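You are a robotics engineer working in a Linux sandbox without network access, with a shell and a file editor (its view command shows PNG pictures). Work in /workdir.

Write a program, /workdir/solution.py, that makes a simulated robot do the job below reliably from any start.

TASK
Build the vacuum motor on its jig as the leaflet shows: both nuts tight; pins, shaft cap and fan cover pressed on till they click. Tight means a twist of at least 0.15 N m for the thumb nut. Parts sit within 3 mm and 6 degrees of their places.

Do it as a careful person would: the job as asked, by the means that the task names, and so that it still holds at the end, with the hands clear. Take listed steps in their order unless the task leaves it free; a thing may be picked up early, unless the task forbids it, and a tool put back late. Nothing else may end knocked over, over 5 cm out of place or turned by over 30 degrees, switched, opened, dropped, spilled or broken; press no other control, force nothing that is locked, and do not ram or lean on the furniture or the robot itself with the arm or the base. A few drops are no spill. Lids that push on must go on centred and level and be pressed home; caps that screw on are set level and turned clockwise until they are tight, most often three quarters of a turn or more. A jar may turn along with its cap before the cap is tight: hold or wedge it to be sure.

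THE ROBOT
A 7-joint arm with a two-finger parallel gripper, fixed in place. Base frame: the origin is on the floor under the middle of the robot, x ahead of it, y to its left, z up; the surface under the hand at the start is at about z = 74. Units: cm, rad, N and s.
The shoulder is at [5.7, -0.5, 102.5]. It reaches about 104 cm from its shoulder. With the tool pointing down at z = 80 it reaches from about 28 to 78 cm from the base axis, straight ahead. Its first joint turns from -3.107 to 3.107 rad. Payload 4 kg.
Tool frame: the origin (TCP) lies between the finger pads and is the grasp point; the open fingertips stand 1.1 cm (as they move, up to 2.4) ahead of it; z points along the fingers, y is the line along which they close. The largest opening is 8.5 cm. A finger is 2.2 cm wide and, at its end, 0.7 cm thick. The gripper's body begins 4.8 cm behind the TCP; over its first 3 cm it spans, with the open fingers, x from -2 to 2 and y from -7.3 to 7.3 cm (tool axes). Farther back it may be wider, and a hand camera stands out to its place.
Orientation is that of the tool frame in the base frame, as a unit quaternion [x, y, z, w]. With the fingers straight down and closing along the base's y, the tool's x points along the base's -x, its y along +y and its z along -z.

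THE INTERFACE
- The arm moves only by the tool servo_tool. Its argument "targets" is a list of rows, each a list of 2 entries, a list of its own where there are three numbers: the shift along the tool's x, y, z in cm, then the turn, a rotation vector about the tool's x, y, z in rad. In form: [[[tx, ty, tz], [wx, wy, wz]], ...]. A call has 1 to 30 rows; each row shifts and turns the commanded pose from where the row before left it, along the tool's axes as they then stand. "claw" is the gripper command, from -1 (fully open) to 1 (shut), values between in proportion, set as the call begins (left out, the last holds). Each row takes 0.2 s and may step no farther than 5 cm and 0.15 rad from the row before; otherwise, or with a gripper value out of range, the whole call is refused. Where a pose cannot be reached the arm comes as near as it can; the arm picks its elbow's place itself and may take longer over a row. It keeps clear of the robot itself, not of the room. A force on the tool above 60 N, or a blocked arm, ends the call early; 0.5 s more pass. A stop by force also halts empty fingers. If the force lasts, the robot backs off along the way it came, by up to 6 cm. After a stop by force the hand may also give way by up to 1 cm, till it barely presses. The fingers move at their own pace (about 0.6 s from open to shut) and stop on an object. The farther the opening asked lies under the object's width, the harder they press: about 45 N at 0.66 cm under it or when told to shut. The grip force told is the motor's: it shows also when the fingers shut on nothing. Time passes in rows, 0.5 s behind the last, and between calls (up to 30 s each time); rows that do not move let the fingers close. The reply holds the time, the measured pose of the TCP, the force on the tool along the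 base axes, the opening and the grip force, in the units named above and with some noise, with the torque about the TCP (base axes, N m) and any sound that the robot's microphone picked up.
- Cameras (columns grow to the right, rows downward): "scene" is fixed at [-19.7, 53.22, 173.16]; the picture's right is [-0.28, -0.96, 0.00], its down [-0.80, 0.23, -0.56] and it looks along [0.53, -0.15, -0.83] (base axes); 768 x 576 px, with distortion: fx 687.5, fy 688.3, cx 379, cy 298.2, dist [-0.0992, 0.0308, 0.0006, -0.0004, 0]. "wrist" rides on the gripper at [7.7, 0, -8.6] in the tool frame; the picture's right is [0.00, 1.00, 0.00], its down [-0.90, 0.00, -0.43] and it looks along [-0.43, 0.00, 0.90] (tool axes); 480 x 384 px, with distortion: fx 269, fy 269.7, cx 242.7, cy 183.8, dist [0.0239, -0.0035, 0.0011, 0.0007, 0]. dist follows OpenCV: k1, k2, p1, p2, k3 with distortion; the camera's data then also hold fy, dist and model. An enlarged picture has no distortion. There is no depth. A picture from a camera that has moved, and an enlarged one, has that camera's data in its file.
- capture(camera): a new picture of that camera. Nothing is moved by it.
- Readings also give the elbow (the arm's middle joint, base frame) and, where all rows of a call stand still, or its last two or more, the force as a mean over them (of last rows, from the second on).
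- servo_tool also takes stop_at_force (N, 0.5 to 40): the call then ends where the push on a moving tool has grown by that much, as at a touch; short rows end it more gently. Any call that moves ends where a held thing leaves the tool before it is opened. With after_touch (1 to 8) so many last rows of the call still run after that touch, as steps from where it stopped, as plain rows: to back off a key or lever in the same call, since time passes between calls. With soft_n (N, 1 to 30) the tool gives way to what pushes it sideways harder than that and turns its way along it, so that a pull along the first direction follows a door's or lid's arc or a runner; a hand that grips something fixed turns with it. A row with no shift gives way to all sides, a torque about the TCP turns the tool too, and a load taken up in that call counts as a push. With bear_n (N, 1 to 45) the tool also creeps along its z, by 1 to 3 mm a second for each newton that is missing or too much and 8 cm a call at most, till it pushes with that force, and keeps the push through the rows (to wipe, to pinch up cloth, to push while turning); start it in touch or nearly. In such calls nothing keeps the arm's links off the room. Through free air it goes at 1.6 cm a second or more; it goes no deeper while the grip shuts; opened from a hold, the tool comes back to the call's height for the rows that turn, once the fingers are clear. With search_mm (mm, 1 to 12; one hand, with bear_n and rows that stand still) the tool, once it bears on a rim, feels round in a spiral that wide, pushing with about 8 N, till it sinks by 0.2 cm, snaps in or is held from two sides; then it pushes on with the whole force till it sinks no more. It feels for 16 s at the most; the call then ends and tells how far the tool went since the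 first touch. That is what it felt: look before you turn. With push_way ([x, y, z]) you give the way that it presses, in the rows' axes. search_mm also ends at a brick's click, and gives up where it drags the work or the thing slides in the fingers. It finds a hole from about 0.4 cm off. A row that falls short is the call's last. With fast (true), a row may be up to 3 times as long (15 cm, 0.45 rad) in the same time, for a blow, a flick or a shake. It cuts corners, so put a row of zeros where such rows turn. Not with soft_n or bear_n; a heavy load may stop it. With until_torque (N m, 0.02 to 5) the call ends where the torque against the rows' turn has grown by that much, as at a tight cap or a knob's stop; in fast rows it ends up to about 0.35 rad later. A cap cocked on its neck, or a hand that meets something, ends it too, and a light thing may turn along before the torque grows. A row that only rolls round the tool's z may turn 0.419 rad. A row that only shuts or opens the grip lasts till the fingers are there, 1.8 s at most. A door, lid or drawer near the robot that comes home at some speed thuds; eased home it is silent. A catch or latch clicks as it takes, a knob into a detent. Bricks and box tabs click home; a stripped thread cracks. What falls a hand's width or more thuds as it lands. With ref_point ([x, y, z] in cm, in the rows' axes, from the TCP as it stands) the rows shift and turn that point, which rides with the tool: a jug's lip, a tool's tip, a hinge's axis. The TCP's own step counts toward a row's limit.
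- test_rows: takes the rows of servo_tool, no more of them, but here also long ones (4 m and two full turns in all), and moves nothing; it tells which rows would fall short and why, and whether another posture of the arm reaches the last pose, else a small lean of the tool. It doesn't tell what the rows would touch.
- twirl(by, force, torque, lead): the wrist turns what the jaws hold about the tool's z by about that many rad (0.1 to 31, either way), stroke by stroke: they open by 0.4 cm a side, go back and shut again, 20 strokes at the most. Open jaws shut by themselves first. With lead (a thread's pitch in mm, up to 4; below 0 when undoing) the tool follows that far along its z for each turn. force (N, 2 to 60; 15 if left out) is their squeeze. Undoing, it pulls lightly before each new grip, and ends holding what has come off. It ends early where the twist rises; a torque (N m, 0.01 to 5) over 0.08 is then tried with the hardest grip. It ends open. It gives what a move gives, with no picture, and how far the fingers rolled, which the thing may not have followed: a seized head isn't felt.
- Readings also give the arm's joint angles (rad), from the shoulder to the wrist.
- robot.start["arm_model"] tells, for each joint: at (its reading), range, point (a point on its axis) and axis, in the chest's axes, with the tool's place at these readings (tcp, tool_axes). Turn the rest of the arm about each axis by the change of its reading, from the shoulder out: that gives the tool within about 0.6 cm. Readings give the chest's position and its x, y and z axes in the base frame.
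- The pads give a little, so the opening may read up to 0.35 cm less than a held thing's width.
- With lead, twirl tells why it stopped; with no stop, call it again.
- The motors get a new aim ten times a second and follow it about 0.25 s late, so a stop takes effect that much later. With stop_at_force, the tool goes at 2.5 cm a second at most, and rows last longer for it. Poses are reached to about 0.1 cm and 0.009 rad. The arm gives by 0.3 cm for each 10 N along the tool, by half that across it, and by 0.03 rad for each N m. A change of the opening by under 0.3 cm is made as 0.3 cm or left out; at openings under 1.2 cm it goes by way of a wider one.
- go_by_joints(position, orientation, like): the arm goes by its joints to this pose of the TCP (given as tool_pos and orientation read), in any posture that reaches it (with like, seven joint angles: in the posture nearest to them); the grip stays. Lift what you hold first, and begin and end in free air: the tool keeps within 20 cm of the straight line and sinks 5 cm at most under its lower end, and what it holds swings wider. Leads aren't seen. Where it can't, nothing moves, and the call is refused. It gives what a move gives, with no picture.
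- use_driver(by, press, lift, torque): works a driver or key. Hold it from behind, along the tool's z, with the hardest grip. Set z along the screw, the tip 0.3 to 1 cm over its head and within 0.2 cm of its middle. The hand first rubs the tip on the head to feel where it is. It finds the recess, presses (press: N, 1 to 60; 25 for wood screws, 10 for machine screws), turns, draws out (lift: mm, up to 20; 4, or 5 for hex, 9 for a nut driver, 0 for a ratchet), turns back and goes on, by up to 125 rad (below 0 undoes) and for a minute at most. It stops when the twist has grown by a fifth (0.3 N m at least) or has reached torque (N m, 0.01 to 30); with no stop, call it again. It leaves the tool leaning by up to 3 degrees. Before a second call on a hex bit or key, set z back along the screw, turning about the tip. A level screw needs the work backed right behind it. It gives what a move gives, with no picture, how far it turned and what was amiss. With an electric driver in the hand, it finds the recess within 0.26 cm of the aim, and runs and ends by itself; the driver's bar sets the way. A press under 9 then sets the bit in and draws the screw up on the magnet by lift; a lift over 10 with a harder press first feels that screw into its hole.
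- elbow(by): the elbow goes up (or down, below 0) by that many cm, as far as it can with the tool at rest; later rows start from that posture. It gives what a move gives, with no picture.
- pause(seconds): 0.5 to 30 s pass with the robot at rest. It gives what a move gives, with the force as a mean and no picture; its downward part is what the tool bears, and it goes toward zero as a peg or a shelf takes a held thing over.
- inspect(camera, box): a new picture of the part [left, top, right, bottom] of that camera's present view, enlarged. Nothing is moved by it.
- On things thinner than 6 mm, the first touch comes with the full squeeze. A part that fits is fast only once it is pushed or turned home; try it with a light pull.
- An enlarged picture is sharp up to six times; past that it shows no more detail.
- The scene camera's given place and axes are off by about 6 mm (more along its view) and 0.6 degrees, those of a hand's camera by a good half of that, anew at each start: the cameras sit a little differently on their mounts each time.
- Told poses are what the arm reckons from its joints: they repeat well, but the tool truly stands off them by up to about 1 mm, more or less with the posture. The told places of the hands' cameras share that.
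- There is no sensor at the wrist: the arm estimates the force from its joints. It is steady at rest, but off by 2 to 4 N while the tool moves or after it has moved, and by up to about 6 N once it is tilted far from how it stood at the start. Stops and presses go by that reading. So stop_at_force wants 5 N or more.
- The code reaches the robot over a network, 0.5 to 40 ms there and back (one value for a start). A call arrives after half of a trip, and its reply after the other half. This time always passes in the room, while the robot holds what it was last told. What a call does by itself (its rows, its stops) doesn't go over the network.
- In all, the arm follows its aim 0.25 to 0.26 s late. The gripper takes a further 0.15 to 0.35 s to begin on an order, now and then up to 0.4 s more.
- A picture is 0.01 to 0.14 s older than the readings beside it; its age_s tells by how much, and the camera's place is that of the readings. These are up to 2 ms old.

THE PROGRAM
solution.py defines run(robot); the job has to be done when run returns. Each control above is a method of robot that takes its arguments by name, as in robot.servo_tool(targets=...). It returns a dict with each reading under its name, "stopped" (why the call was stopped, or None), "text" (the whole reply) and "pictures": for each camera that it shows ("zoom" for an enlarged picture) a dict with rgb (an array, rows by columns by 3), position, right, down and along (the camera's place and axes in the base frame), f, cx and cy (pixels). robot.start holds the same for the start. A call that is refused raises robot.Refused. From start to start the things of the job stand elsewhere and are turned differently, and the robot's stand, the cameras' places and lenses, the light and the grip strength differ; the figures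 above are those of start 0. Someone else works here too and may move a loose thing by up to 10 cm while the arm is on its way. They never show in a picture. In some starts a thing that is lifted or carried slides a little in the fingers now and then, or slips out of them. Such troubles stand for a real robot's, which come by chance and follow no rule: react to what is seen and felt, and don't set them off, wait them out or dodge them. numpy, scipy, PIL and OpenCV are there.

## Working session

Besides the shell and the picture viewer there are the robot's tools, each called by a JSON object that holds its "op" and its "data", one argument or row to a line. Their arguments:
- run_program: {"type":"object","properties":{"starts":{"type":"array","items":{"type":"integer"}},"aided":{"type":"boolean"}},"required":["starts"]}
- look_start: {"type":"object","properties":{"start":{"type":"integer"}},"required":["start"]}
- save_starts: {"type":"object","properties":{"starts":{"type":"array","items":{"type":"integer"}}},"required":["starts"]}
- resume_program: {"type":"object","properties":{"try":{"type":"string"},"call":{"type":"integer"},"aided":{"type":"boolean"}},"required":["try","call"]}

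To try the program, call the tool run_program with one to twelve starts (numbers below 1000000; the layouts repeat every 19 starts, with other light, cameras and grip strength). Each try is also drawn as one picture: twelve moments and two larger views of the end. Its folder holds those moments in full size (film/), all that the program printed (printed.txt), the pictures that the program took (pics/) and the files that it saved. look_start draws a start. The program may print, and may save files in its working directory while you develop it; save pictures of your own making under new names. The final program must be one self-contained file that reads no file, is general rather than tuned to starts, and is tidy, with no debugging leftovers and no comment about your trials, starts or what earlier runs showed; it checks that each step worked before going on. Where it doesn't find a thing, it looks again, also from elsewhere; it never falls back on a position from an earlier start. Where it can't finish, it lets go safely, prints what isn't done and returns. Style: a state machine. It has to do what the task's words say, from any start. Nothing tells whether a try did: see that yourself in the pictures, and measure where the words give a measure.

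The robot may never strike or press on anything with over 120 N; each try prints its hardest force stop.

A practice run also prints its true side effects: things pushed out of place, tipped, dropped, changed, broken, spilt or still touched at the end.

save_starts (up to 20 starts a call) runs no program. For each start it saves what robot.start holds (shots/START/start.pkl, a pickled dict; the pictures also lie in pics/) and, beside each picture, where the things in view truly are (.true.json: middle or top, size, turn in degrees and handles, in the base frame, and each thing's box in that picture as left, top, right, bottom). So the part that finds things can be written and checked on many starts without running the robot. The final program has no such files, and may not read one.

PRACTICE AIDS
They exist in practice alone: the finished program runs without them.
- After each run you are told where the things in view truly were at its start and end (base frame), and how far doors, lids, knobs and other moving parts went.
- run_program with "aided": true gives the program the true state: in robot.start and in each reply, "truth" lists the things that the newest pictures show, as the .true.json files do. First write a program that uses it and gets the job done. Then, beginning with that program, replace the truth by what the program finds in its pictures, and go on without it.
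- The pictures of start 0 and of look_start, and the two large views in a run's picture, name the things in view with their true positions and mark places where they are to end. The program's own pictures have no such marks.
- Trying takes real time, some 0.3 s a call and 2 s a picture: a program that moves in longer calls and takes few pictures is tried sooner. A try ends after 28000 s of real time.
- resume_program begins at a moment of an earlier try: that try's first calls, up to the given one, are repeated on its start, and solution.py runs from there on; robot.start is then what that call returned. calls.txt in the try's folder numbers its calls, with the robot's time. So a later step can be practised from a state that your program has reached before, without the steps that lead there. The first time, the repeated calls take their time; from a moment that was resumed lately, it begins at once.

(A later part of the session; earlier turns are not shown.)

View /tmp/v/leaf.png

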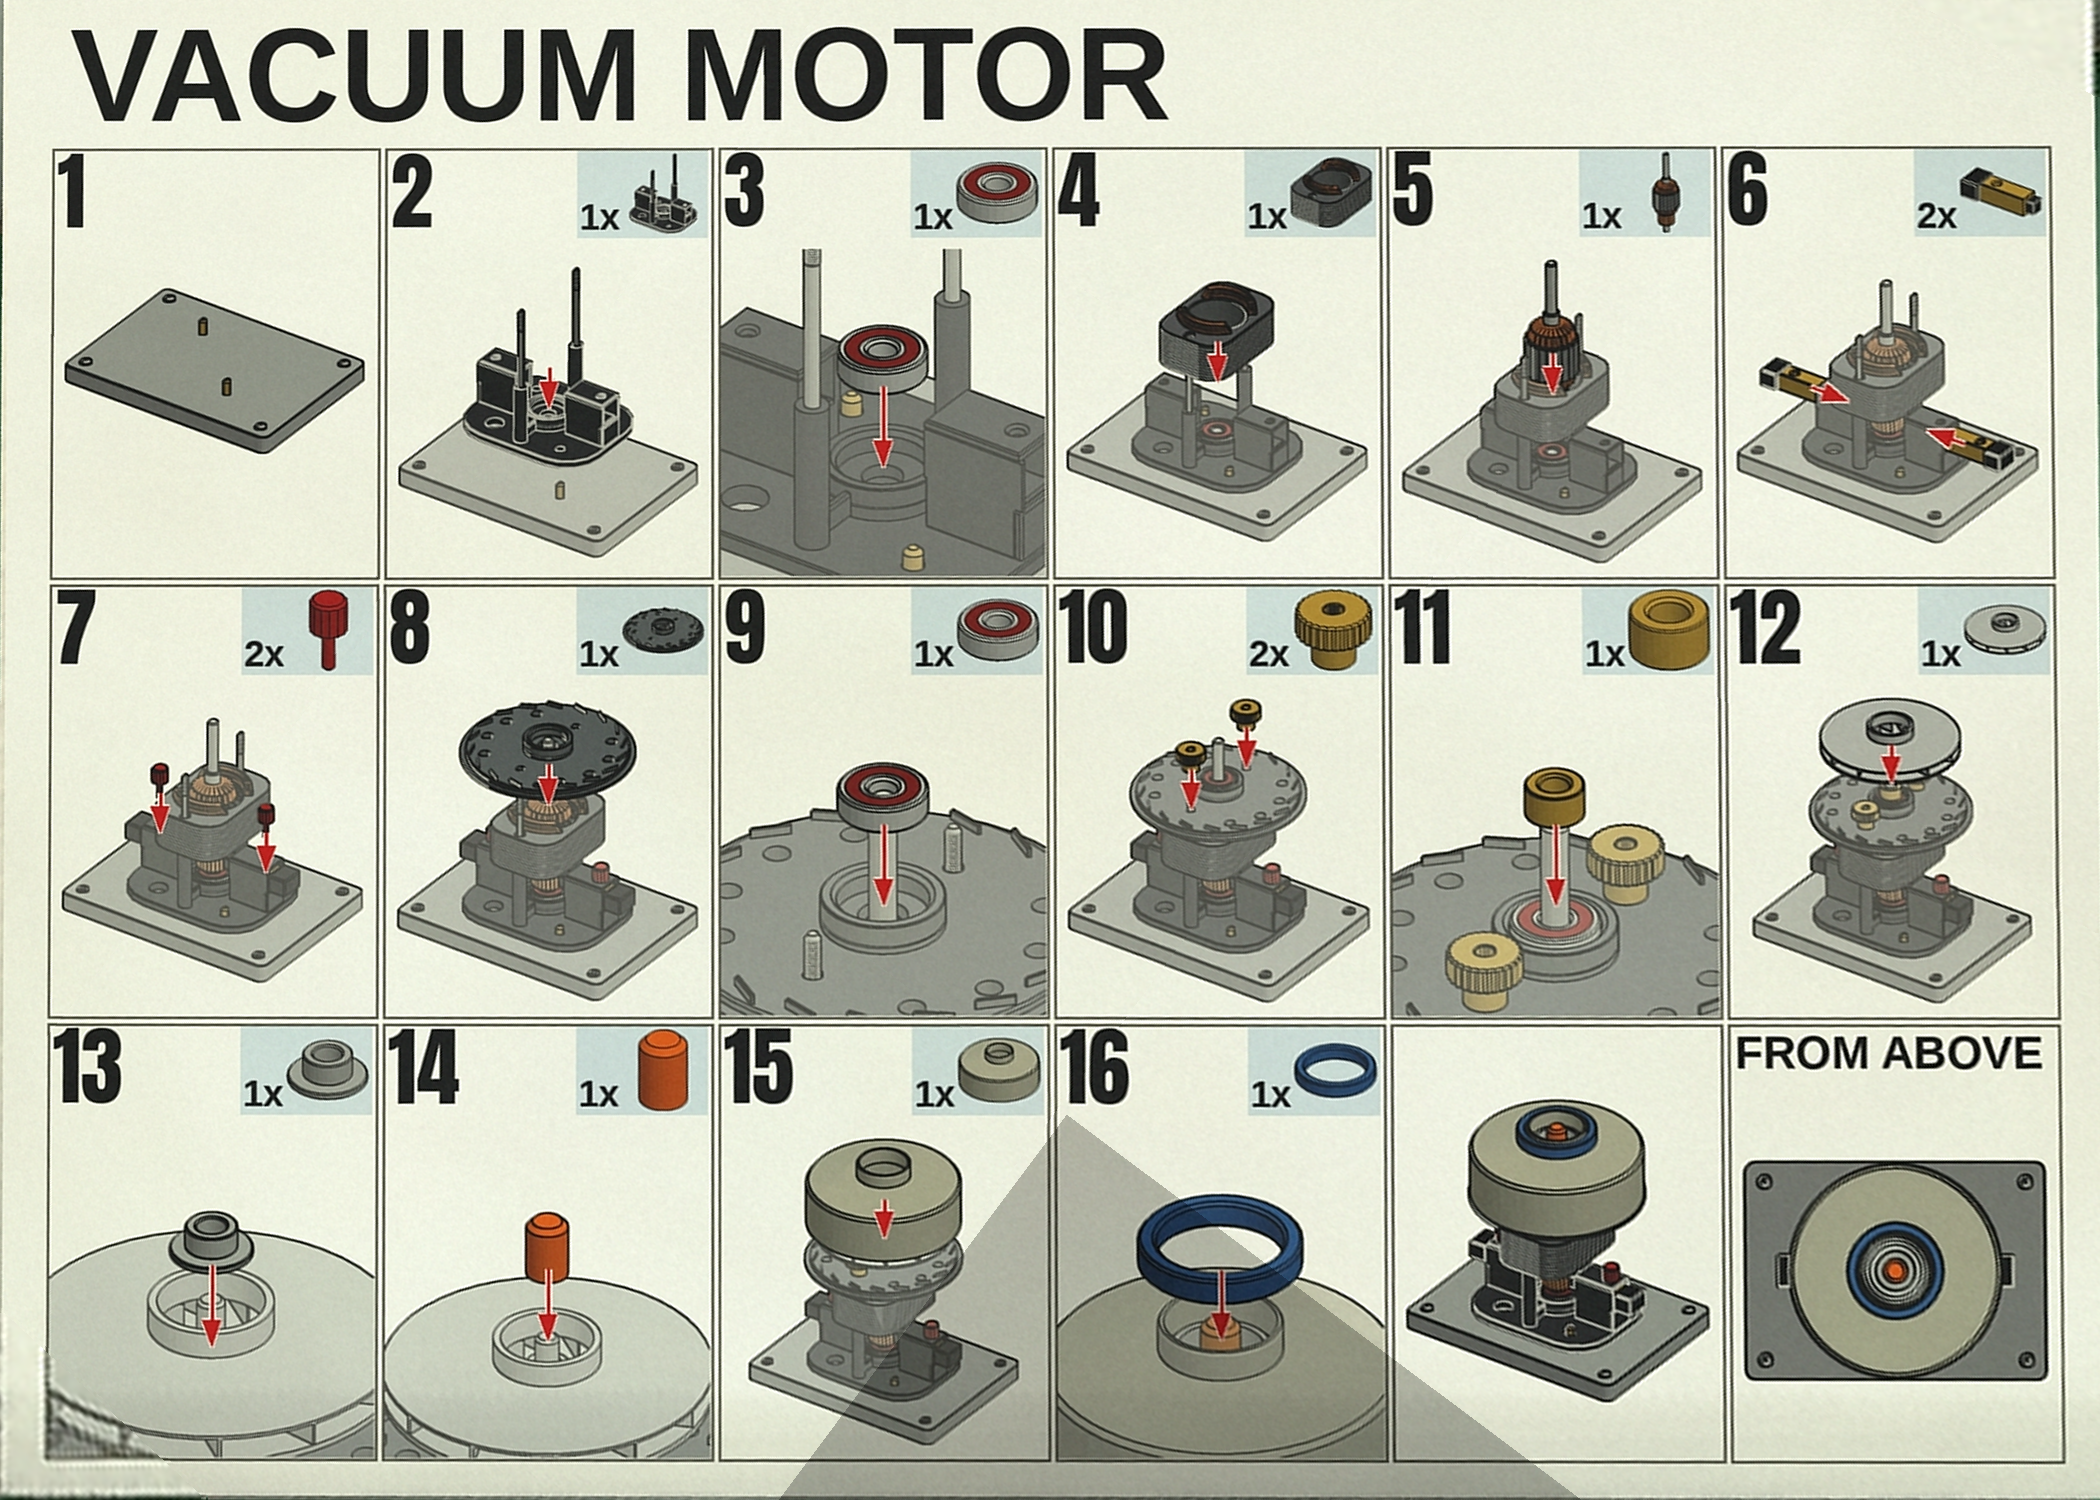

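```bash
cd /workdir; cat > dev/mont.py <<'E'
import sys,cv2,numpy as np
def mont(files,out,cols,scale=1.0):
    ims=[cv2.imread(f) if isinstance(f,str) else f for f in files]
    h=max(i.shape[0] for i in ims); w=max(i.shape[1] for i in ims)
    rows=(len(ims)+cols-1)//cols
    M=np.zeros((rows*h,cols*w,3),np.uint8)
    for k,i in enumerate(ims):
        M[k//cols*h:k//cols*h+i.shape[0],k%cols*w:k%cols*w+i.shape[1]]=i
    if scale!=1: M=cv2.resize(M,None,fx=scale,fy=scale,interpolation=cv2.INTER_AREA if scale<1 else cv2.INTER_CUBIC)
    cv2.imwrite(out,M)
if __name__=='__main__':
    mont(sys.argv[4:],sys.argv[1],int(sys.argv[2]),float(sys.argv[3]))
E
python3 dev/mont.py /tmp/v/a.png 3 0.85 shots/{1,2,3,4,5,6,7,8,9}/pics/000_scene.png; python3 dev/mont.py /tmp/v/b.png 3 0.85 shots/{10,11,12,13,14,15,16,17,18}/pics/000_scene.png
python3 - <<'E'
import pickle,json,numpy as np
for s in range(19):
    st=pickle.load(open(f'shots/{s}/start.pkl','rb'))
    t=json.load(open(f'shots/{s}/pics/000_scene.true.json'))['things']
    sc=st['pictures']['scene']
    print(s,st['tool_pos'],st['orientation'],st['chest position'],np.round(sc['position'],0),sc['f'],len(t),st['pictures']['wrist']['f'], st['pictures']['wrist']['position'])
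    print('   ',' '.join(f"{x['name'].split()[-1]}({np.hypot(*x['centre'][:2]):.0f},{np.degrees(np.arctan2(x['centre'][1],x['centre'][0])):.0f},t{x['tilt']})" for x in t), t[0]['foot_top_z'])
E
```

```text
0 [44.81, 8.0, 105.04] [0.0, 1.0, 0.0, 0.0] [-0.01, -0.0, 102.48] [-20.  53. 173.] 687.5 16 269.0 [ 37.2    8.02 113.64]
    frame(50,60,t0) stator(58,76,t0) rotor(56,0,t90) bracket(74,72,t0) spacer(60,54,t0) impeller(70,54,t0) collar(54,25,t0) seal(70,38,t0) bearing(41,31,t0) holder(43,47,t0) bearing(68,-3,t0) holder(68,44,t0) cap(73,31,t90) cover(81,8,t0) pin(68,4,t90) pin(73,41,t90) [74.0, 85.7]
1 [42.16, 20.29, 109.13] [0.0, 1.0, 0.0, 0.0] [-0.01, -0.0, 102.48] [ 54. -35. 168.] 671.2 16 269.0 [ 34.44  20.28 117.76]
    frame(49,55,t0) stator(52,75,t0) rotor(57,5,t90) bracket(74,71,t0) spacer(77,3,t0) impeller(70,47,t0) collar(48,41,t0) seal(70,31,t0) bearing(43,35,t0) holder(50,33,t0) bearing(49,24,t0) holder(53,18,t0) cap(70,1,t90) cover(82,9,t0) pin(92,11,t90) pin(74,7,t90) [74.0, 85.7]
2 [45.89, -3.34, 106.15] [0.0, 1.0, 0.0, 0.001] [-0.01, -0.02, 102.48] [ 87. -57. 153.] 655.9 16 269.0 [ 38.3   -3.33 114.67]
    frame(46,34,t0) stator(45,59,t0) rotor(74,-8,t90) bracket(72,52,t0) spacer(62,-4,t0) impeller(63,37,t0) collar(70,1,t0) seal(77,16,t0) bearing(51,18,t0) holder(55,7,t0) bearing(80,9,t0) holder(72,22,t0) cap(61,11,t90) cover(94,4,t0) pin(59,-6,t90) pin(69,5,t90) [74.0, 85.7]
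3 [38.81, 21.67, 108.38] [0.0, 1.0, 0.0, 0.001] [0.01, -0.0, 102.48] [ 75. -27. 166.] 647.7 16 269.0 [ 31.08  21.64 116.98]
    frame(55,42,t0) stator(56,56,t0) rotor(84,26,t90) bracket(72,58,t0) spacer(69,17,t0) impeller(73,42,t0) collar(69,4,t0) seal(80,31,t0) bearing(64,22,t0) holder(54,29,t0) bearing(89,13,t0) holder(58,20,t0) cap(73,7,t90) cover(104,12,t0) pin(70,33,t90) pin(84,19,t90) [74.0, 85.7]
4 [40.93, 11.04, 106.34] [0.0, 1.0, 0.0, 0.001] [0.01, 0.0, 102.47] [ 58. -44. 161.] 628.9 16 269.0 [ 33.27  10.99 114.92]
    frame(45,32,t0) stator(46,53,t0) rotor(83,-5,t90) bracket(67,56,t0) spacer(50,14,t0) impeller(65,40,t0) collar(82,6,t0) seal(74,25,t0) bearing(54,16,t0) holder(52,23,t0) bearing(71,0,t0) holder(71,15,t0) cap(64,2,t90) cover(100,11,t0) pin(66,-1,t90) pin(67,36,t86) [74.0, 85.7]
5 [51.67, 9.46, 98.62] [-0.001, 1.0, -0.001, 0.001] [-0.01, -0.0, 102.48] [ 18.  98. 169.] 588.3 16 269.0 [ 43.89   9.45 107.21]
    frame(59,47,t0) stator(82,57,t0) rotor(41,-7,t90) bracket(102,46,t0) spacer(73,22,t0) impeller(82,42,t0) collar(41,3,t0) seal(70,18,t0) bearing(72,-4,t0) holder(43,37,t0) bearing(38,19,t0) holder(77,29,t0) cap(62,11,t90) cover(57,-16,t0) pin(64,34,t90) pin(49,40,t90) [74.0, 85.7]
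6 [41.05, 28.29, 101.92] [0.0, 1.0, 0.0, 0.0] [-0.0, -0.02, 102.47] [ 54. -69. 140.] 672.3 16 269.0 [ 33.37  28.28 110.53]
    frame(41,44,t0) stator(49,63,t0) rotor(78,-5,t90) bracket(66,64,t0) spacer(70,12,t0) impeller(59,47,t0) collar(64,-2,t0) seal(66,30,t0) bearing(59,-5,t0) holder(48,22,t0) bearing(42,26,t0) holder(72,20,t0) cap(47,5,t90) cover(90,9,t0) pin(80,-10,t90) pin(72,-7,t90) [74.0, 85.7]
7 [45.87, -3.07, 103.66] [0.0, 1.0, 0.0, 0.0] [0.02, 0.0, 102.47] [-11.  60. 154.] 633.4 16 269.0 [ 38.24  -3.02 112.28]
    frame(48,33,t0) stator(45,54,t0) rotor(57,4,t90) bracket(72,53,t0) spacer(48,19,t0) impeller(65,34,t0) collar(89,-7,t0) seal(61,1,t0) bearing(40,28,t0) holder(78,21,t0) bearing(79,-9,t0) holder(48,14,t0) cap(74,17,t90) cover(106,7,t0) pin(74,27,t90) pin(71,11,t90) [74.0, 85.7]
8 [17.04, 33.52, 109.19] [0.0, 1.0, 0.0, 0.0] [-0.0, 0.0, 102.47] [ 52. -41. 171.] 641.9 16 269.0 [  9.35  33.53 117.79]
    frame(41,58,t0) stator(51,74,t0) rotor(60,15,t90) bracket(73,57,t0) spacer(49,38,t0) impeller(65,37,t0) collar(64,26,t0) seal(73,12,t0) bearing(57,2,t0) holder(60,48,t0) bearing(63,-4,t0) holder(52,9,t0) cap(73,20,t90) cover(90,4,t0) pin(41,37,t90) pin(40,16,t90) [74.0, 85.7]
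9 [44.32, 31.25, 107.2] [0.0, 1.0, 0.0, 0.0] [0.0, -0.0, 102.48] [-55.  65. 171.] 715.1 16 269.0 [ 36.63  31.26 115.8 ]
    frame(46,55,t0) stator(52,74,t0) rotor(57,18,t96) bracket(67,65,t0) spacer(76,36,t0) impeller(65,48,t0) collar(89,21,t0) seal(73,18,t0) bearing(48,42,t0) holder(58,12,t0) bearing(56,2,t0) holder(49,31,t0) cap(46,20,t90) cover(90,7,t0) pin(59,32,t90) pin(71,30,t90) [74.0, 85.7]
10 [46.5, -22.55, 104.71] [0.002, 1.0, 0.0, 0.0] [0.01, -0.01, 102.48] [ 16.  90. 146.] 651.1 16 269.0 [ 38.78 -22.5  113.33]
    frame(70,35,t0) stator(84,44,t0) rotor(55,-22,t90) bracket(94,33,t0) spacer(54,27,t0) impeller(83,25,t0) collar(73,-1,t0) seal(82,-5,t0) bearing(72,-11,t0) holder(76,5,t0) bearing(58,26,t0) holder(56,-1,t0) cap(64,22,t90) cover(78,-21,t0) pin(71,15,t90) pin(86,16,t90) [74.0, 85.7]
11 [27.36, 43.23, 102.44] [0.0, 1.0, 0.0, 0.0] [0.01, 0.02, 102.48] [ 35. -57. 142.] 658.6 16 269.0 [ 19.66  43.21 111.08]
    frame(50,71,t0) stator(63,84,t0) rotor(52,15,t90) bracket(71,69,t0) spacer(62,5,t0) impeller(67,50,t0) collar(69,2,t0) seal(73,24,t0) bearing(73,13,t0) holder(45,26,t0) bearing(54,25,t0) holder(58,-2,t0) cap(47,44,t90) cover(86,8,t0) pin(58,31,t90) pin(69,9,t90) [74.0, 85.7]
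12 [45.2, 8.28, 102.5] [0.001, 1.0, 0.0, 0.0] [-0.01, 0.02, 102.48] [-23.  39. 156.] 599.7 16 269.0 [ 37.56   8.25 111.11]
    frame(46,42,t0) stator(43,68,t0) rotor(78,16,t90) bracket(68,64,t0) spacer(50,28,t0) impeller(71,48,t0) collar(68,2,t0) seal(70,18,t0) bearing(55,3,t0) holder(52,15,t0) bearing(69,-8,t0) holder(70,33,t0) cap(60,14,t90) cover(100,10,t0) pin(60,-6,t90) pin(62,26,t90) [74.0, 85.7]
13 [31.29, 33.69, 105.31] [0.0, 1.0, 0.0, 0.0] [-0.01, 0.01, 102.47] [ 67. -66. 162.] 658.0 16 269.0 [ 23.64  33.69 113.92]
    frame(47,36,t0) stator(50,53,t0) rotor(84,10,t90) bracket(75,54,t0) spacer(54,4,t0) impeller(64,41,t0) collar(67,15,t0) seal(74,20,t0) bearing(75,-2,t0) holder(48,20,t0) bearing(93,4,t0) holder(74,28,t0) cap(59,9,t90) cover(91,-6,t0) pin(61,5,t90) pin(62,22,t90) [74.0, 85.7]
14 [32.08, 36.63, 107.34] [0.0, 1.0, 0.0, 0.0] [-0.01, 0.0, 102.48] [ 41. -76. 149.] 677.5 16 269.0 [ 24.33  36.6  115.93]
    frame(42,35,t0) stator(42,53,t0) rotor(46,17,t90) bracket(63,59,t0) spacer(53,-5,t0) impeller(61,42,t0) collar(69,27,t0) seal(75,11,t0) bearing(89,11,t0) holder(58,7,t0) bearing(70,22,t0) holder(67,32,t0) cap(71,-8,t90) cover(84,-14,t0) pin(69,-12,t90) pin(86,6,t90) [74.0, 85.7]
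15 [25.75, 33.39, 104.59] [0.0, 1.0, 0.0, 0.0] [0.0, -0.02, 102.46] [ 48. -45. 164.] 617.3 16 269.0 [ 18.06  33.43 113.23]
    frame(49,41,t0) stator(47,62,t0) rotor(69,29,t90) bracket(75,61,t0) spacer(69,2,t0) impeller(64,47,t0) collar(52,28,t0) seal(56,14,t0) bearing(79,-7,t0) holder(50,12,t0) bearing(73,21,t0) holder(74,34,t0) cap(69,19,t90) cover(86,3,t0) pin(92,10,t90) pin(51,19,t90) [74.0, 85.7]
16 [44.83, 10.32, 104.46] [0.001, 1.0, 0.001, 0.001] [0.01, -0.01, 102.48] [ 89. -68. 183.] 715.1 16 269.0 [ 37.23  10.39 112.82]
    frame(45,38,t0) stator(53,60,t0) rotor(89,-6,t90) bracket(66,49,t0) spacer(75,13,t0) impeller(63,36,t0) collar(79,-9,t0) seal(88,-0,t0) bearing(76,-7,t0) holder(54,11,t0) bearing(82,18,t0) holder(48,24,t0) cap(63,-2,t90) cover(101,7,t0) pin(77,-2,t90) pin(76,20,t90) [74.0, 85.7]
17 [42.84, 33.4, 105.58] [-0.001, 1.0, 0.0, 0.0] [0.02, 0.0, 102.47] [ 55. -73. 184.] 715.1 16 269.0 [ 35.15  33.37 114.2 ]
    frame(46,62,t0) stator(54,81,t0) rotor(69,29,t90) bracket(76,66,t0) spacer(43,51,t0) impeller(66,53,t0) collar(45,17,t0) seal(71,-6,t0) bearing(63,2,t0) holder(46,31,t0) bearing(69,44,t0) holder(55,25,t0) cap(56,7,t90) cover(85,15,t0) pin(73,24,t90) pin(48,48,t90) [74.0, 85.7]
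18 [48.56, 16.87, 104.2] [0.0, 1.0, 0.0, 0.0] [0.01, -0.01, 102.48] [-19.  46. 155.] 614.3 16 269.0 [ 40.83  16.86 112.8 ]
    frame(50,40,t0) stator(58,67,t0) rotor(49,6,t90) bracket(74,56,t0) spacer(68,30,t0) impeller(64,41,t0) collar(62,9,t0) seal(85,9,t0) bearing(46,27,t0) holder(72,26,t0) bearing(46,17,t0) holder(62,-1,t0) cap(78,18,t90) cover(98,5,t0) pin(72,22,t90) pin(55,5,t90) [74.0, 85.7]
```

View /tmp/v/a.png

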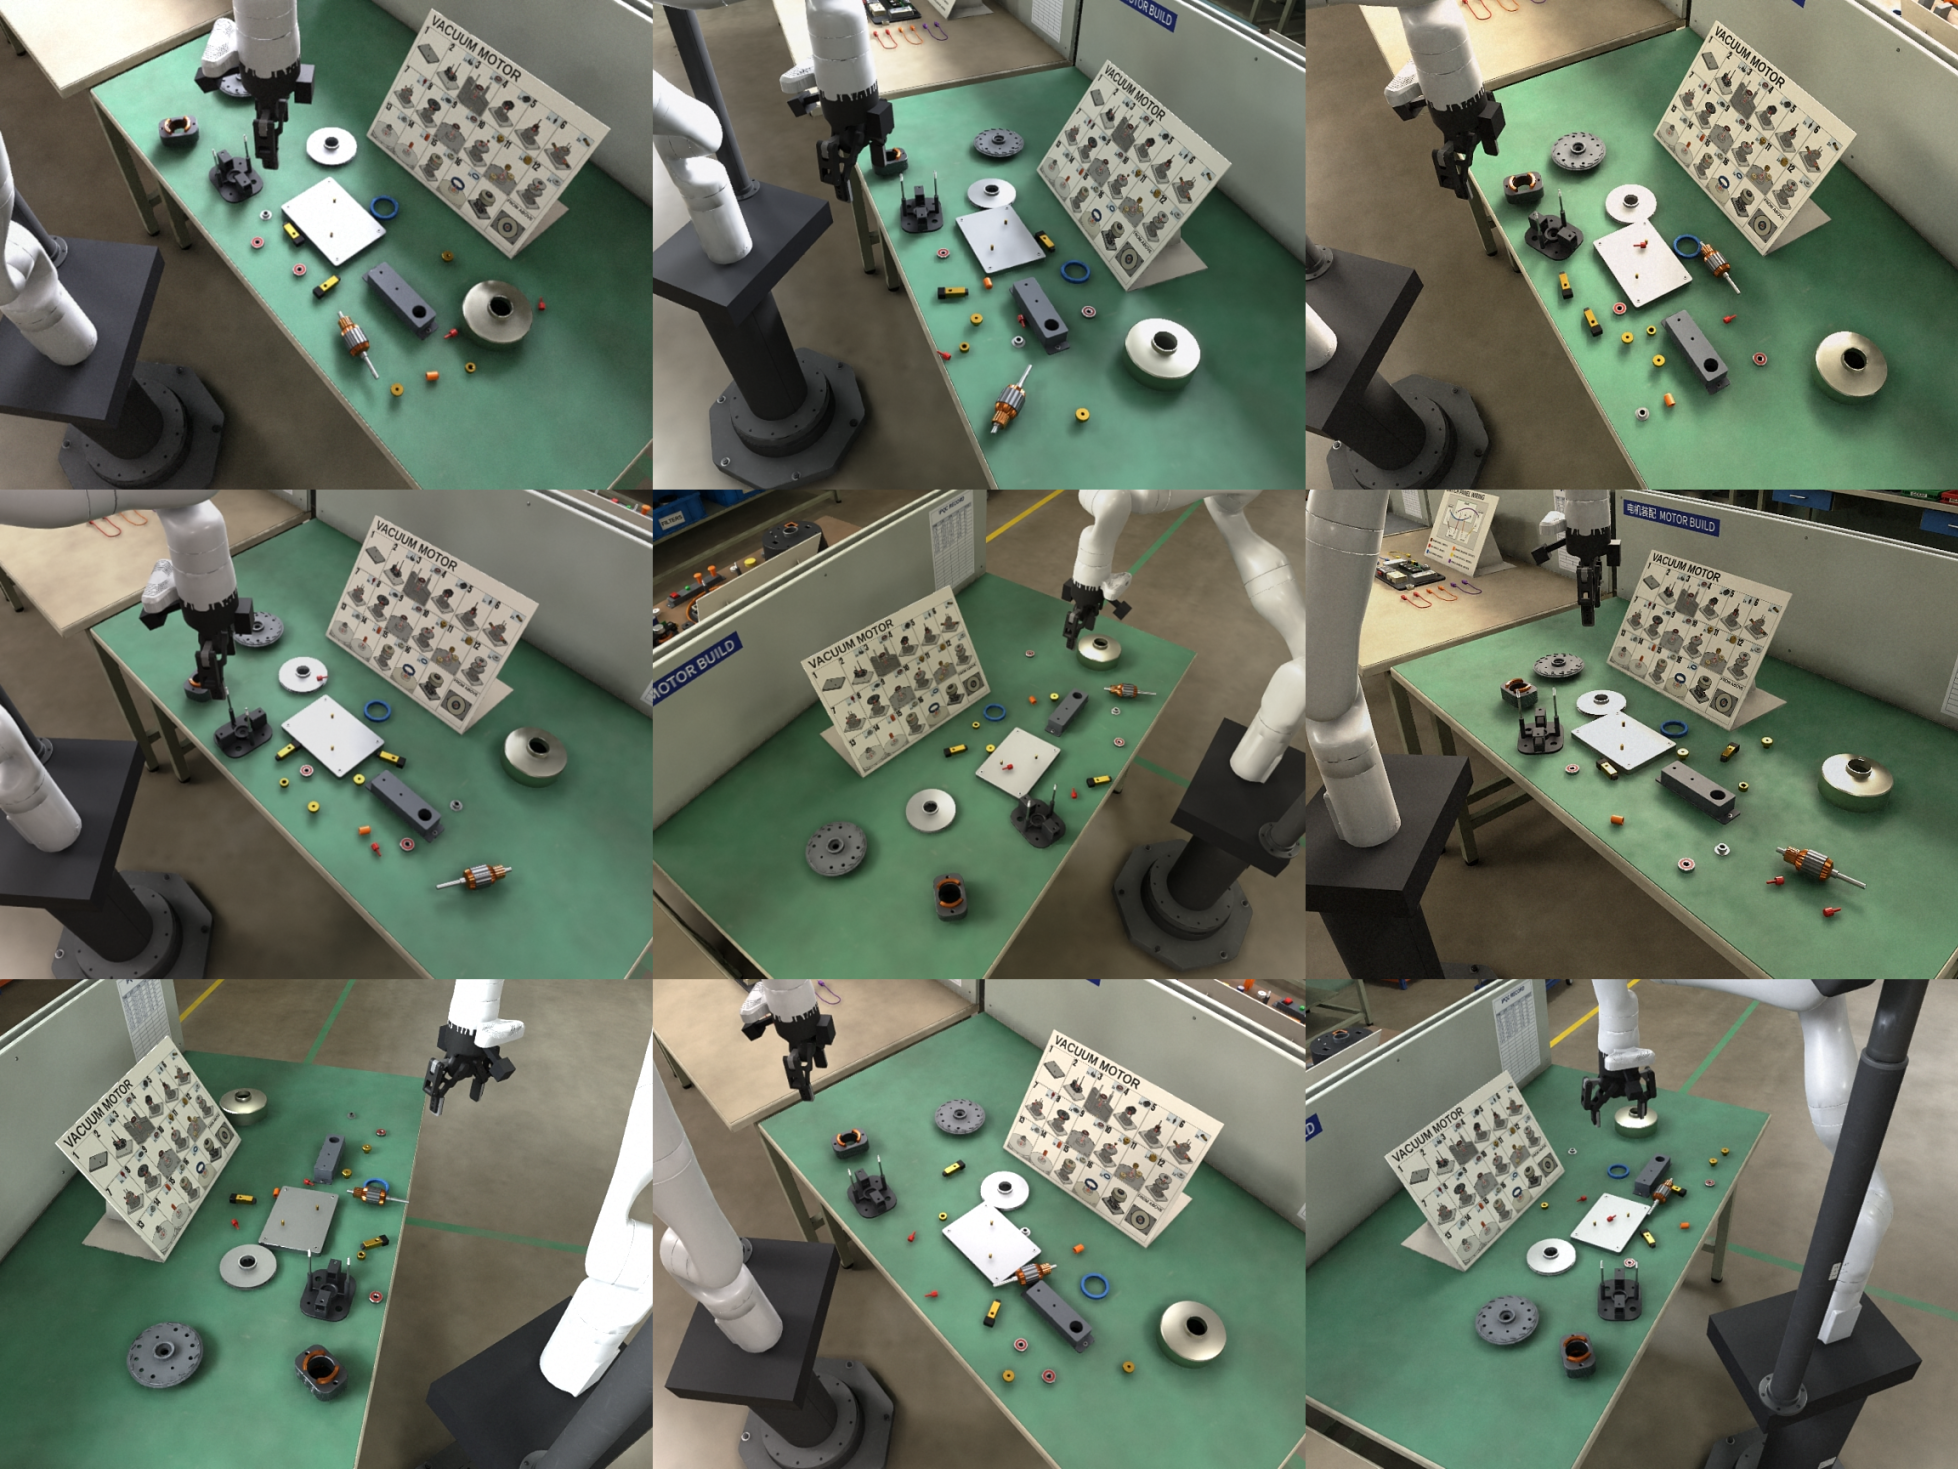

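View /tmp/v/b.png

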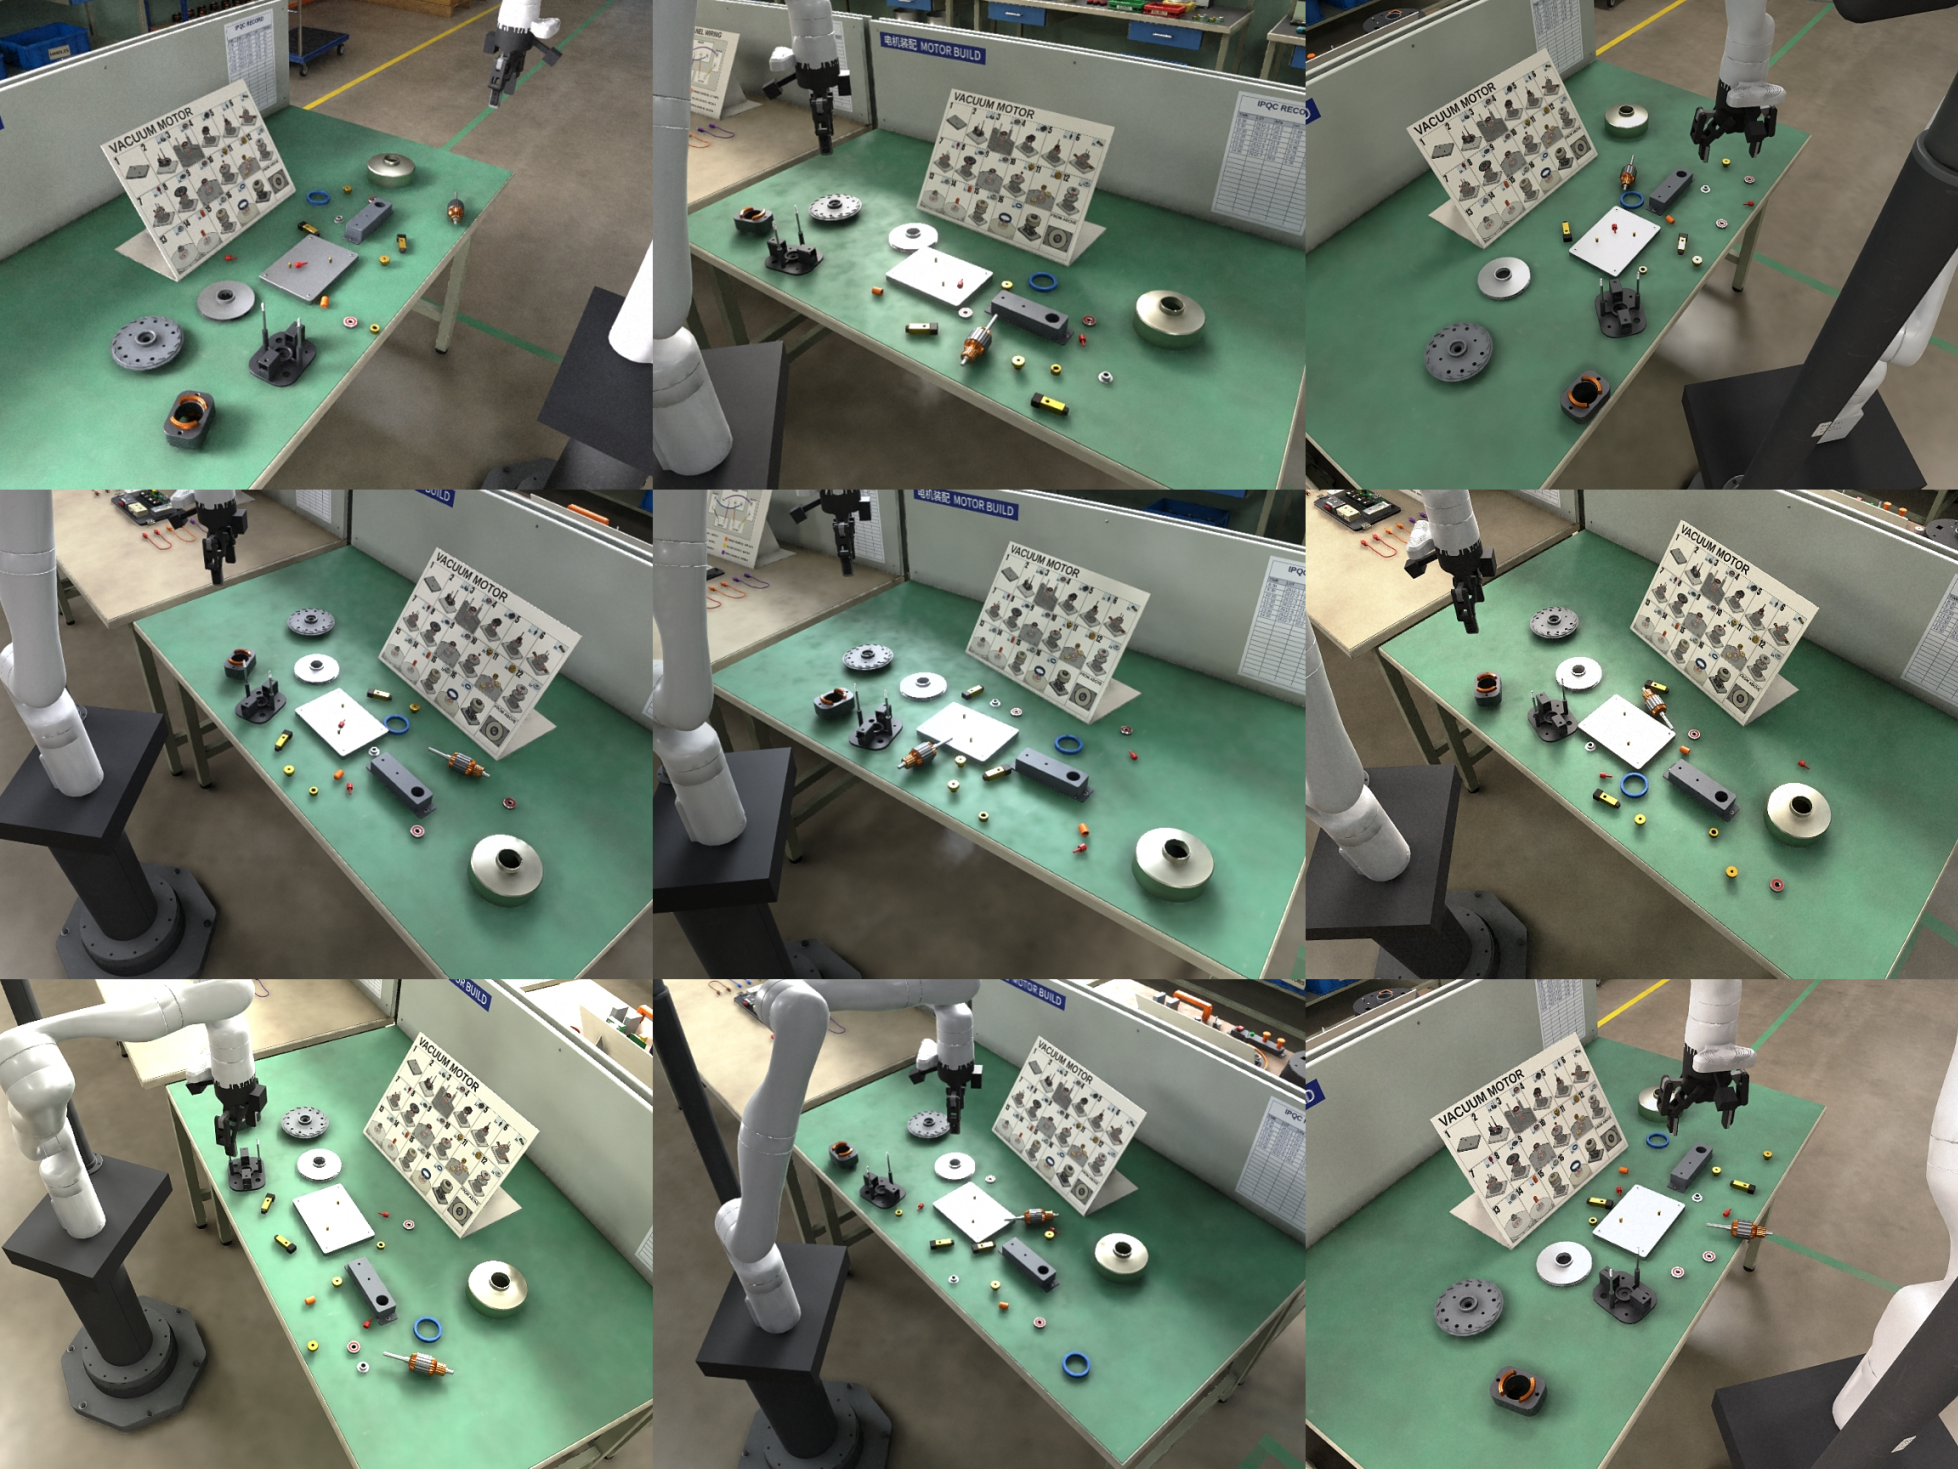

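```bash
cd /workdir
cat > dev/x0.py <<'E'
import numpy as np, time, json, pickle
from scipy.spatial.transform import Rotation as Rot
def down(yaw,tilt=0.0):
    """tool x (camera side) points at azimuth yaw; tilt>0 leans the fingers toward the camera side"""
    x=np.array([np.cos(yaw),np.sin(yaw),0]); z=np.array([0,0,-1.0]); y=np.cross(z,x)
    R=np.column_stack([x,y,z])
    return R@Rot.from_rotvec([0,tilt,0]).as_matrix()
class A:
    def __init__(s,robot):
        s.r=robot; s.take(robot.start); s.cp=s.p.copy(); s.cR=s.R.copy(); s.log=[]
    def take(s,r):
        s.last=r
        if 'tool_pos' in r:
            s.p=np.array(r['tool_pos'],float); s.R=Rot.from_quat(r['orientation']).as_matrix(); s.q=np.array(r['joint angles'])
        return r
    def rows(s,p,R,step=4.0,ang=0.13):
        p0,R0=s.p,s.R
        w=Rot.from_matrix(R0.T@R).as_rotvec()
        n=max(1,int(np.ceil(max(np.linalg.norm(p-p0)/step,np.linalg.norm(w)/ang))))
        out=[];Rk=R0
        for k in range(n):
            out.append([(Rk.T@(p-p0)/n).tolist(),(w/n).tolist()]); Rk=Rk@Rot.from_rotvec(w/n).as_matrix()
        return out
    def go(s,p,R=None,step=4.0,ang=0.13,**kw):
        p=np.array(p,float); R=s.R if R is None else R
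        rows=s.rows(p,R,step,ang)
        for i in range(0,len(rows),30):
            t=time.time(); r=s.take(s.r.servo_tool(targets=rows[i:i+30],**kw))
        print('go',np.round(p,2),'->',s.p-p,np.round(Rot.from_matrix(R.T@s.R).as_rotvec(),4),s.q,r['stopped'],r['wrist_force'],r['opening'],len(rows),'rows %.2fs'%(time.time()-t),list(r.get('pictures',{})))
        return r
    def zoom(s,P,half,cam='wrist'):
        c=s.p+s.R@np.array([7.7,0,-8.6]); Rc=s.R@np.array([[0,1,0],[-0.9021,0,-0.4316],[-0.4316,0,0.9021]]).T
        v=Rc.T@(np.array(P)-c); u=242.7+269*v[0]/v[2]; w=183.8+269*v[1]/v[2]
        h=max(32,269*half/v[2]); b=[int(max(0,u-h*1.25)),int(max(0,w-h)),int(min(480,u+h*1.25)),int(min(384,w+h))]
        t=time.time(); r=s.r.inspect(camera='wrist',box=b); print(' zoom',b,r['text'],'%.2fs'%(time.time()-t))
        return r
E
cat > solution.py <<'E'
import sys,os; sys.path.insert(0,'/workdir/dev')
from x0 import *
def run(robot):
    print(os.getcwd(),os.cpu_count())
    a=A(robot)
    T=robot.start['truth']
    r=a.go([44,34,95],down(np.pi+0.7)); print(r['text']); print(r.keys())
    r=robot.capture(camera='wrist'); print(r['text'],r.keys()); print({k:(v.shape if k=='rgb' else v) for k,v in r['pictures']['wrist'].items()})
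    r=a.zoom([46,36,75],10); print(r.keys()); print({k:(v.shape if k=='rgb' else v) for k,v in r['pictures']['zoom'].items()})
    items=[(t['name'],np.array(t['centre']),max(t['size'])) for t in T]+[('block',np.array([59,17,76]),14),('nut',np.array([47,11,74.5]),2)]
    items.sort(key=lambda i:np.arctan2(i[1][1],i[1][0]))
    for n,c,sz in items:
        az=np.arctan2(c[1],c[0]-6)
        R=down(az+np.pi)
        h=max(88,c[2]+10)
        if n in('end frame',): h=96
        for off in (-7.7,2):
            u=np.array([np.cos(az),np.sin(az),0])
            p=np.array([c[0],c[1],h])-u*off
            if np.hypot(p[0]-6,p[1])>68: 
                p[:2]=np.array([6,0])+u[:2]*68
            print(n)
            a.go([p[0],p[1],max(h,a.p[2])],R); 
            if a.p[2]>h+0.5: a.go(p,R)
            a.zoom(c,sz*0.62)
E
```

```text
(no output)
```

{"op": "run_program", "data": {
  "starts": [0],
  "aided": true
}}

```text
start 0: the program ran to its end; ended at 65 s after 77 calls; force stops 0; side effects: none; picture: runs/003_start0/film.png
truly, at the start (base frame, cm): end frame middle [25.2, 42.9, 79.8], turned -14.0 degrees; wound stator middle [13.8, 56.0, 76.3], turned -139.0 degrees; wound rotor middle [55.9, 0.4, 76.0], turned -8.0 degrees; fan bracket middle [23.2, 70.0, 75.5], turned -80.0 degrees; shaft spacer middle [35.6, 48.5, 74.5], turned -54.0 degrees; fan impeller middle [40.8, 56.9, 75.0], turned -44.0 degrees; flanged collar middle [48.6, 22.7, 74.5], turned -15.0 degrees; inlet seal middle [54.6, 43.1, 74.5], turned 122.0 degrees; motor bearing middle [35.4, 21.6, 74.4], turned 52.0 degrees; brush holder middle [29.1, 31.4, 74.7], turned 56.0 degrees; motor bearing middle [67.5, -3.2, 74.4], turned 170.0 degrees; brush holder middle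 [48.9, 46.7, 74.7], turned -140.0 degrees; shaft cap middle [62.3, 38.0, 74.7], turned 169.0 degrees; fan cover middle [80.7, 10.7, 76.7], turned -14.0 degrees; lock pin middle [67.4, 5.3, 74.6], turned -108.0 degrees; lock pin middle [54.7, 48.3, 74.6], turned 79.0 degrees
truly, at the end (base frame, cm): end frame middle [25.2, 42.9, 79.8], turned -14.0 degrees; wound stator middle [13.8, 56.0, 76.3], turned -139.0 degrees; wound rotor middle [55.9, 0.4, 76.0], turned -8.0 degrees; fan bracket middle [23.2, 70.0, 75.5], turned -80.0 degrees; fan impeller middle [40.8, 56.9, 75.0], turned -44.0 degrees; flanged collar middle [48.6, 22.7, 74.5], turned -15.0 degrees; inlet seal middle [54.6, 43.1, 74.5], turned 122.0 degrees; motor bearing middle [35.4, 21.6, 74.4], turned 52.0 degrees; brush holder middle [29.1, 31.4, 74.7], turned 56.0 degrees; shaft cap middle [62.3, 38.0, 74.7], turned 169.0 degrees; fan cover middle [80.7, 10.7, 76.7], turned -14.0 degrees; thumb nut middle [50.4, 11.0, 74.9], turned -92.0 degrees; thumb nut middle [45.4, 14.1, 74.9], turned 79.0 degrees
59 ] None [-0.1, 0.1, -0.5] 8.52 3 rows 0.68s []
 zoom [201, 142, 281, 206] 6.00 times; it has an f, cx and cy of its own 0.33s
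fan impeller
go [41.48 58.01 88.19] -> [ 0.06078214 -0.15056024 -0.02      ] [ 0.0002 -0.0045  0.0042] [ 0.81   1.178 -0.922  0.62   0.827  1.555  2.869] None [1.4, 0.0, -2.1] 8.52 4 rows 0.77s []
 zoom [143, 60, 344, 221] 2.40 times; it has an f, cx and cy of its own 0.71s
fan impeller
go [39.76 55.19 88.17] -> [-0.06649359  0.02619295  0.08      ] [ 0.0012 -0.0062  0.0042] [ 0.728  1.1   -0.937  0.859  0.81   1.461  2.77 ] None [0.3, 0.5, 0.5] 8.52 1 rows 0.34s []
 zoom [147, 99, 336, 250] 2.55 times; it has an f, cx and cy of its own 0.32s
end frame
go [28.35 49.93 96.  ] -> [ 0.04450368  0.08178167 -0.04      ] [ 0.0007  0.01   -0.0005] [ 0.677  0.866 -1.061  1.208  0.728  1.463  2.651] None [0.8, 0.8, -1.9] 8.52 4 rows 0.75s []
 zoom [134, 0, 351, 142] 2.22 times; it has an f, cx and cy of its own 0.36s
end frame
go [24.38 41.07 96.  ] -> [ 0.15701203 -0.04448874  0.01      ] [-0.0061 -0.0016 -0.0005] [ 0.466  0.693 -1.161  1.597  0.653  1.288  2.562] None [0.8, 1.4, -0.9] 8.52 3 rows 0.45s []
 zoom [151, 90, 335, 236] 2.62 times; it has an f, cx and cy of its own 0.41s
fan bracket
go [22.23 66.04 96.01] -> [-0.08592541  0.06425707 -0.06      ] [-0.0006  0.0072 -0.0028] [ 1.222  1.159 -0.927  0.314  0.846  1.791  2.997] None [0.6, 0.8, -0.8] 8.52 7 rows 0.79s []
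go [22.23 66.04 88.  ] -> [0.06407459 0.07425707 0.11      ] [ 0.0021 -0.006  -0.0056] [ 1.117  1.192 -0.965  0.611  0.871  1.567  2.869] None [-1.4, 0.0, 0.3] 8.52 2 rows 0.67s []
 zoom [134, 111, 351, 285] 2.22 times; it has an f, cx and cy of its own 0.36s
fan bracket
go [22.23 66.04 88.11] -> [-0.08592541 -0.07574293 -0.08      ] [ 0.0025 -0.0031  0.0029] [ 1.114  1.189 -0.963  0.625  0.869  1.562  2.854] None [-0.5, 1.3, -0.8] 8.52 1 rows 0.30s []
 zoom [133, 114, 351, 287] 2.21 times; it has an f, cx and cy of its own 0.32s
wound stator
go [14.86 63.63 88.03] -> [0.03775455 0.07362244 0.        ] [ 0.0028 -0.0002  0.0032] [ 1.124  1.11  -0.979  0.876  0.848  1.473  2.752] None [0.5, 1.2, -1.7] 8.52 2 rows 0.35s []
 zoom [147, 0, 338, 130] 2.52 times; it has an f, cx and cy of its own 0.41s
wound stator
go [13.52 54.02 88.03] -> [-0.00409209 -0.11912271  0.04      ] [ 0.0013 -0.0015  0.0032] [ 0.929  0.953 -1.054  1.368  0.833  1.288  2.552] None [-0.7, 0.6, -0.4] 8.52 3 rows 0.44s []
 zoom [165, 122, 320, 246] 3.10 times; it has an f, cx and cy of its own 0.34s
```

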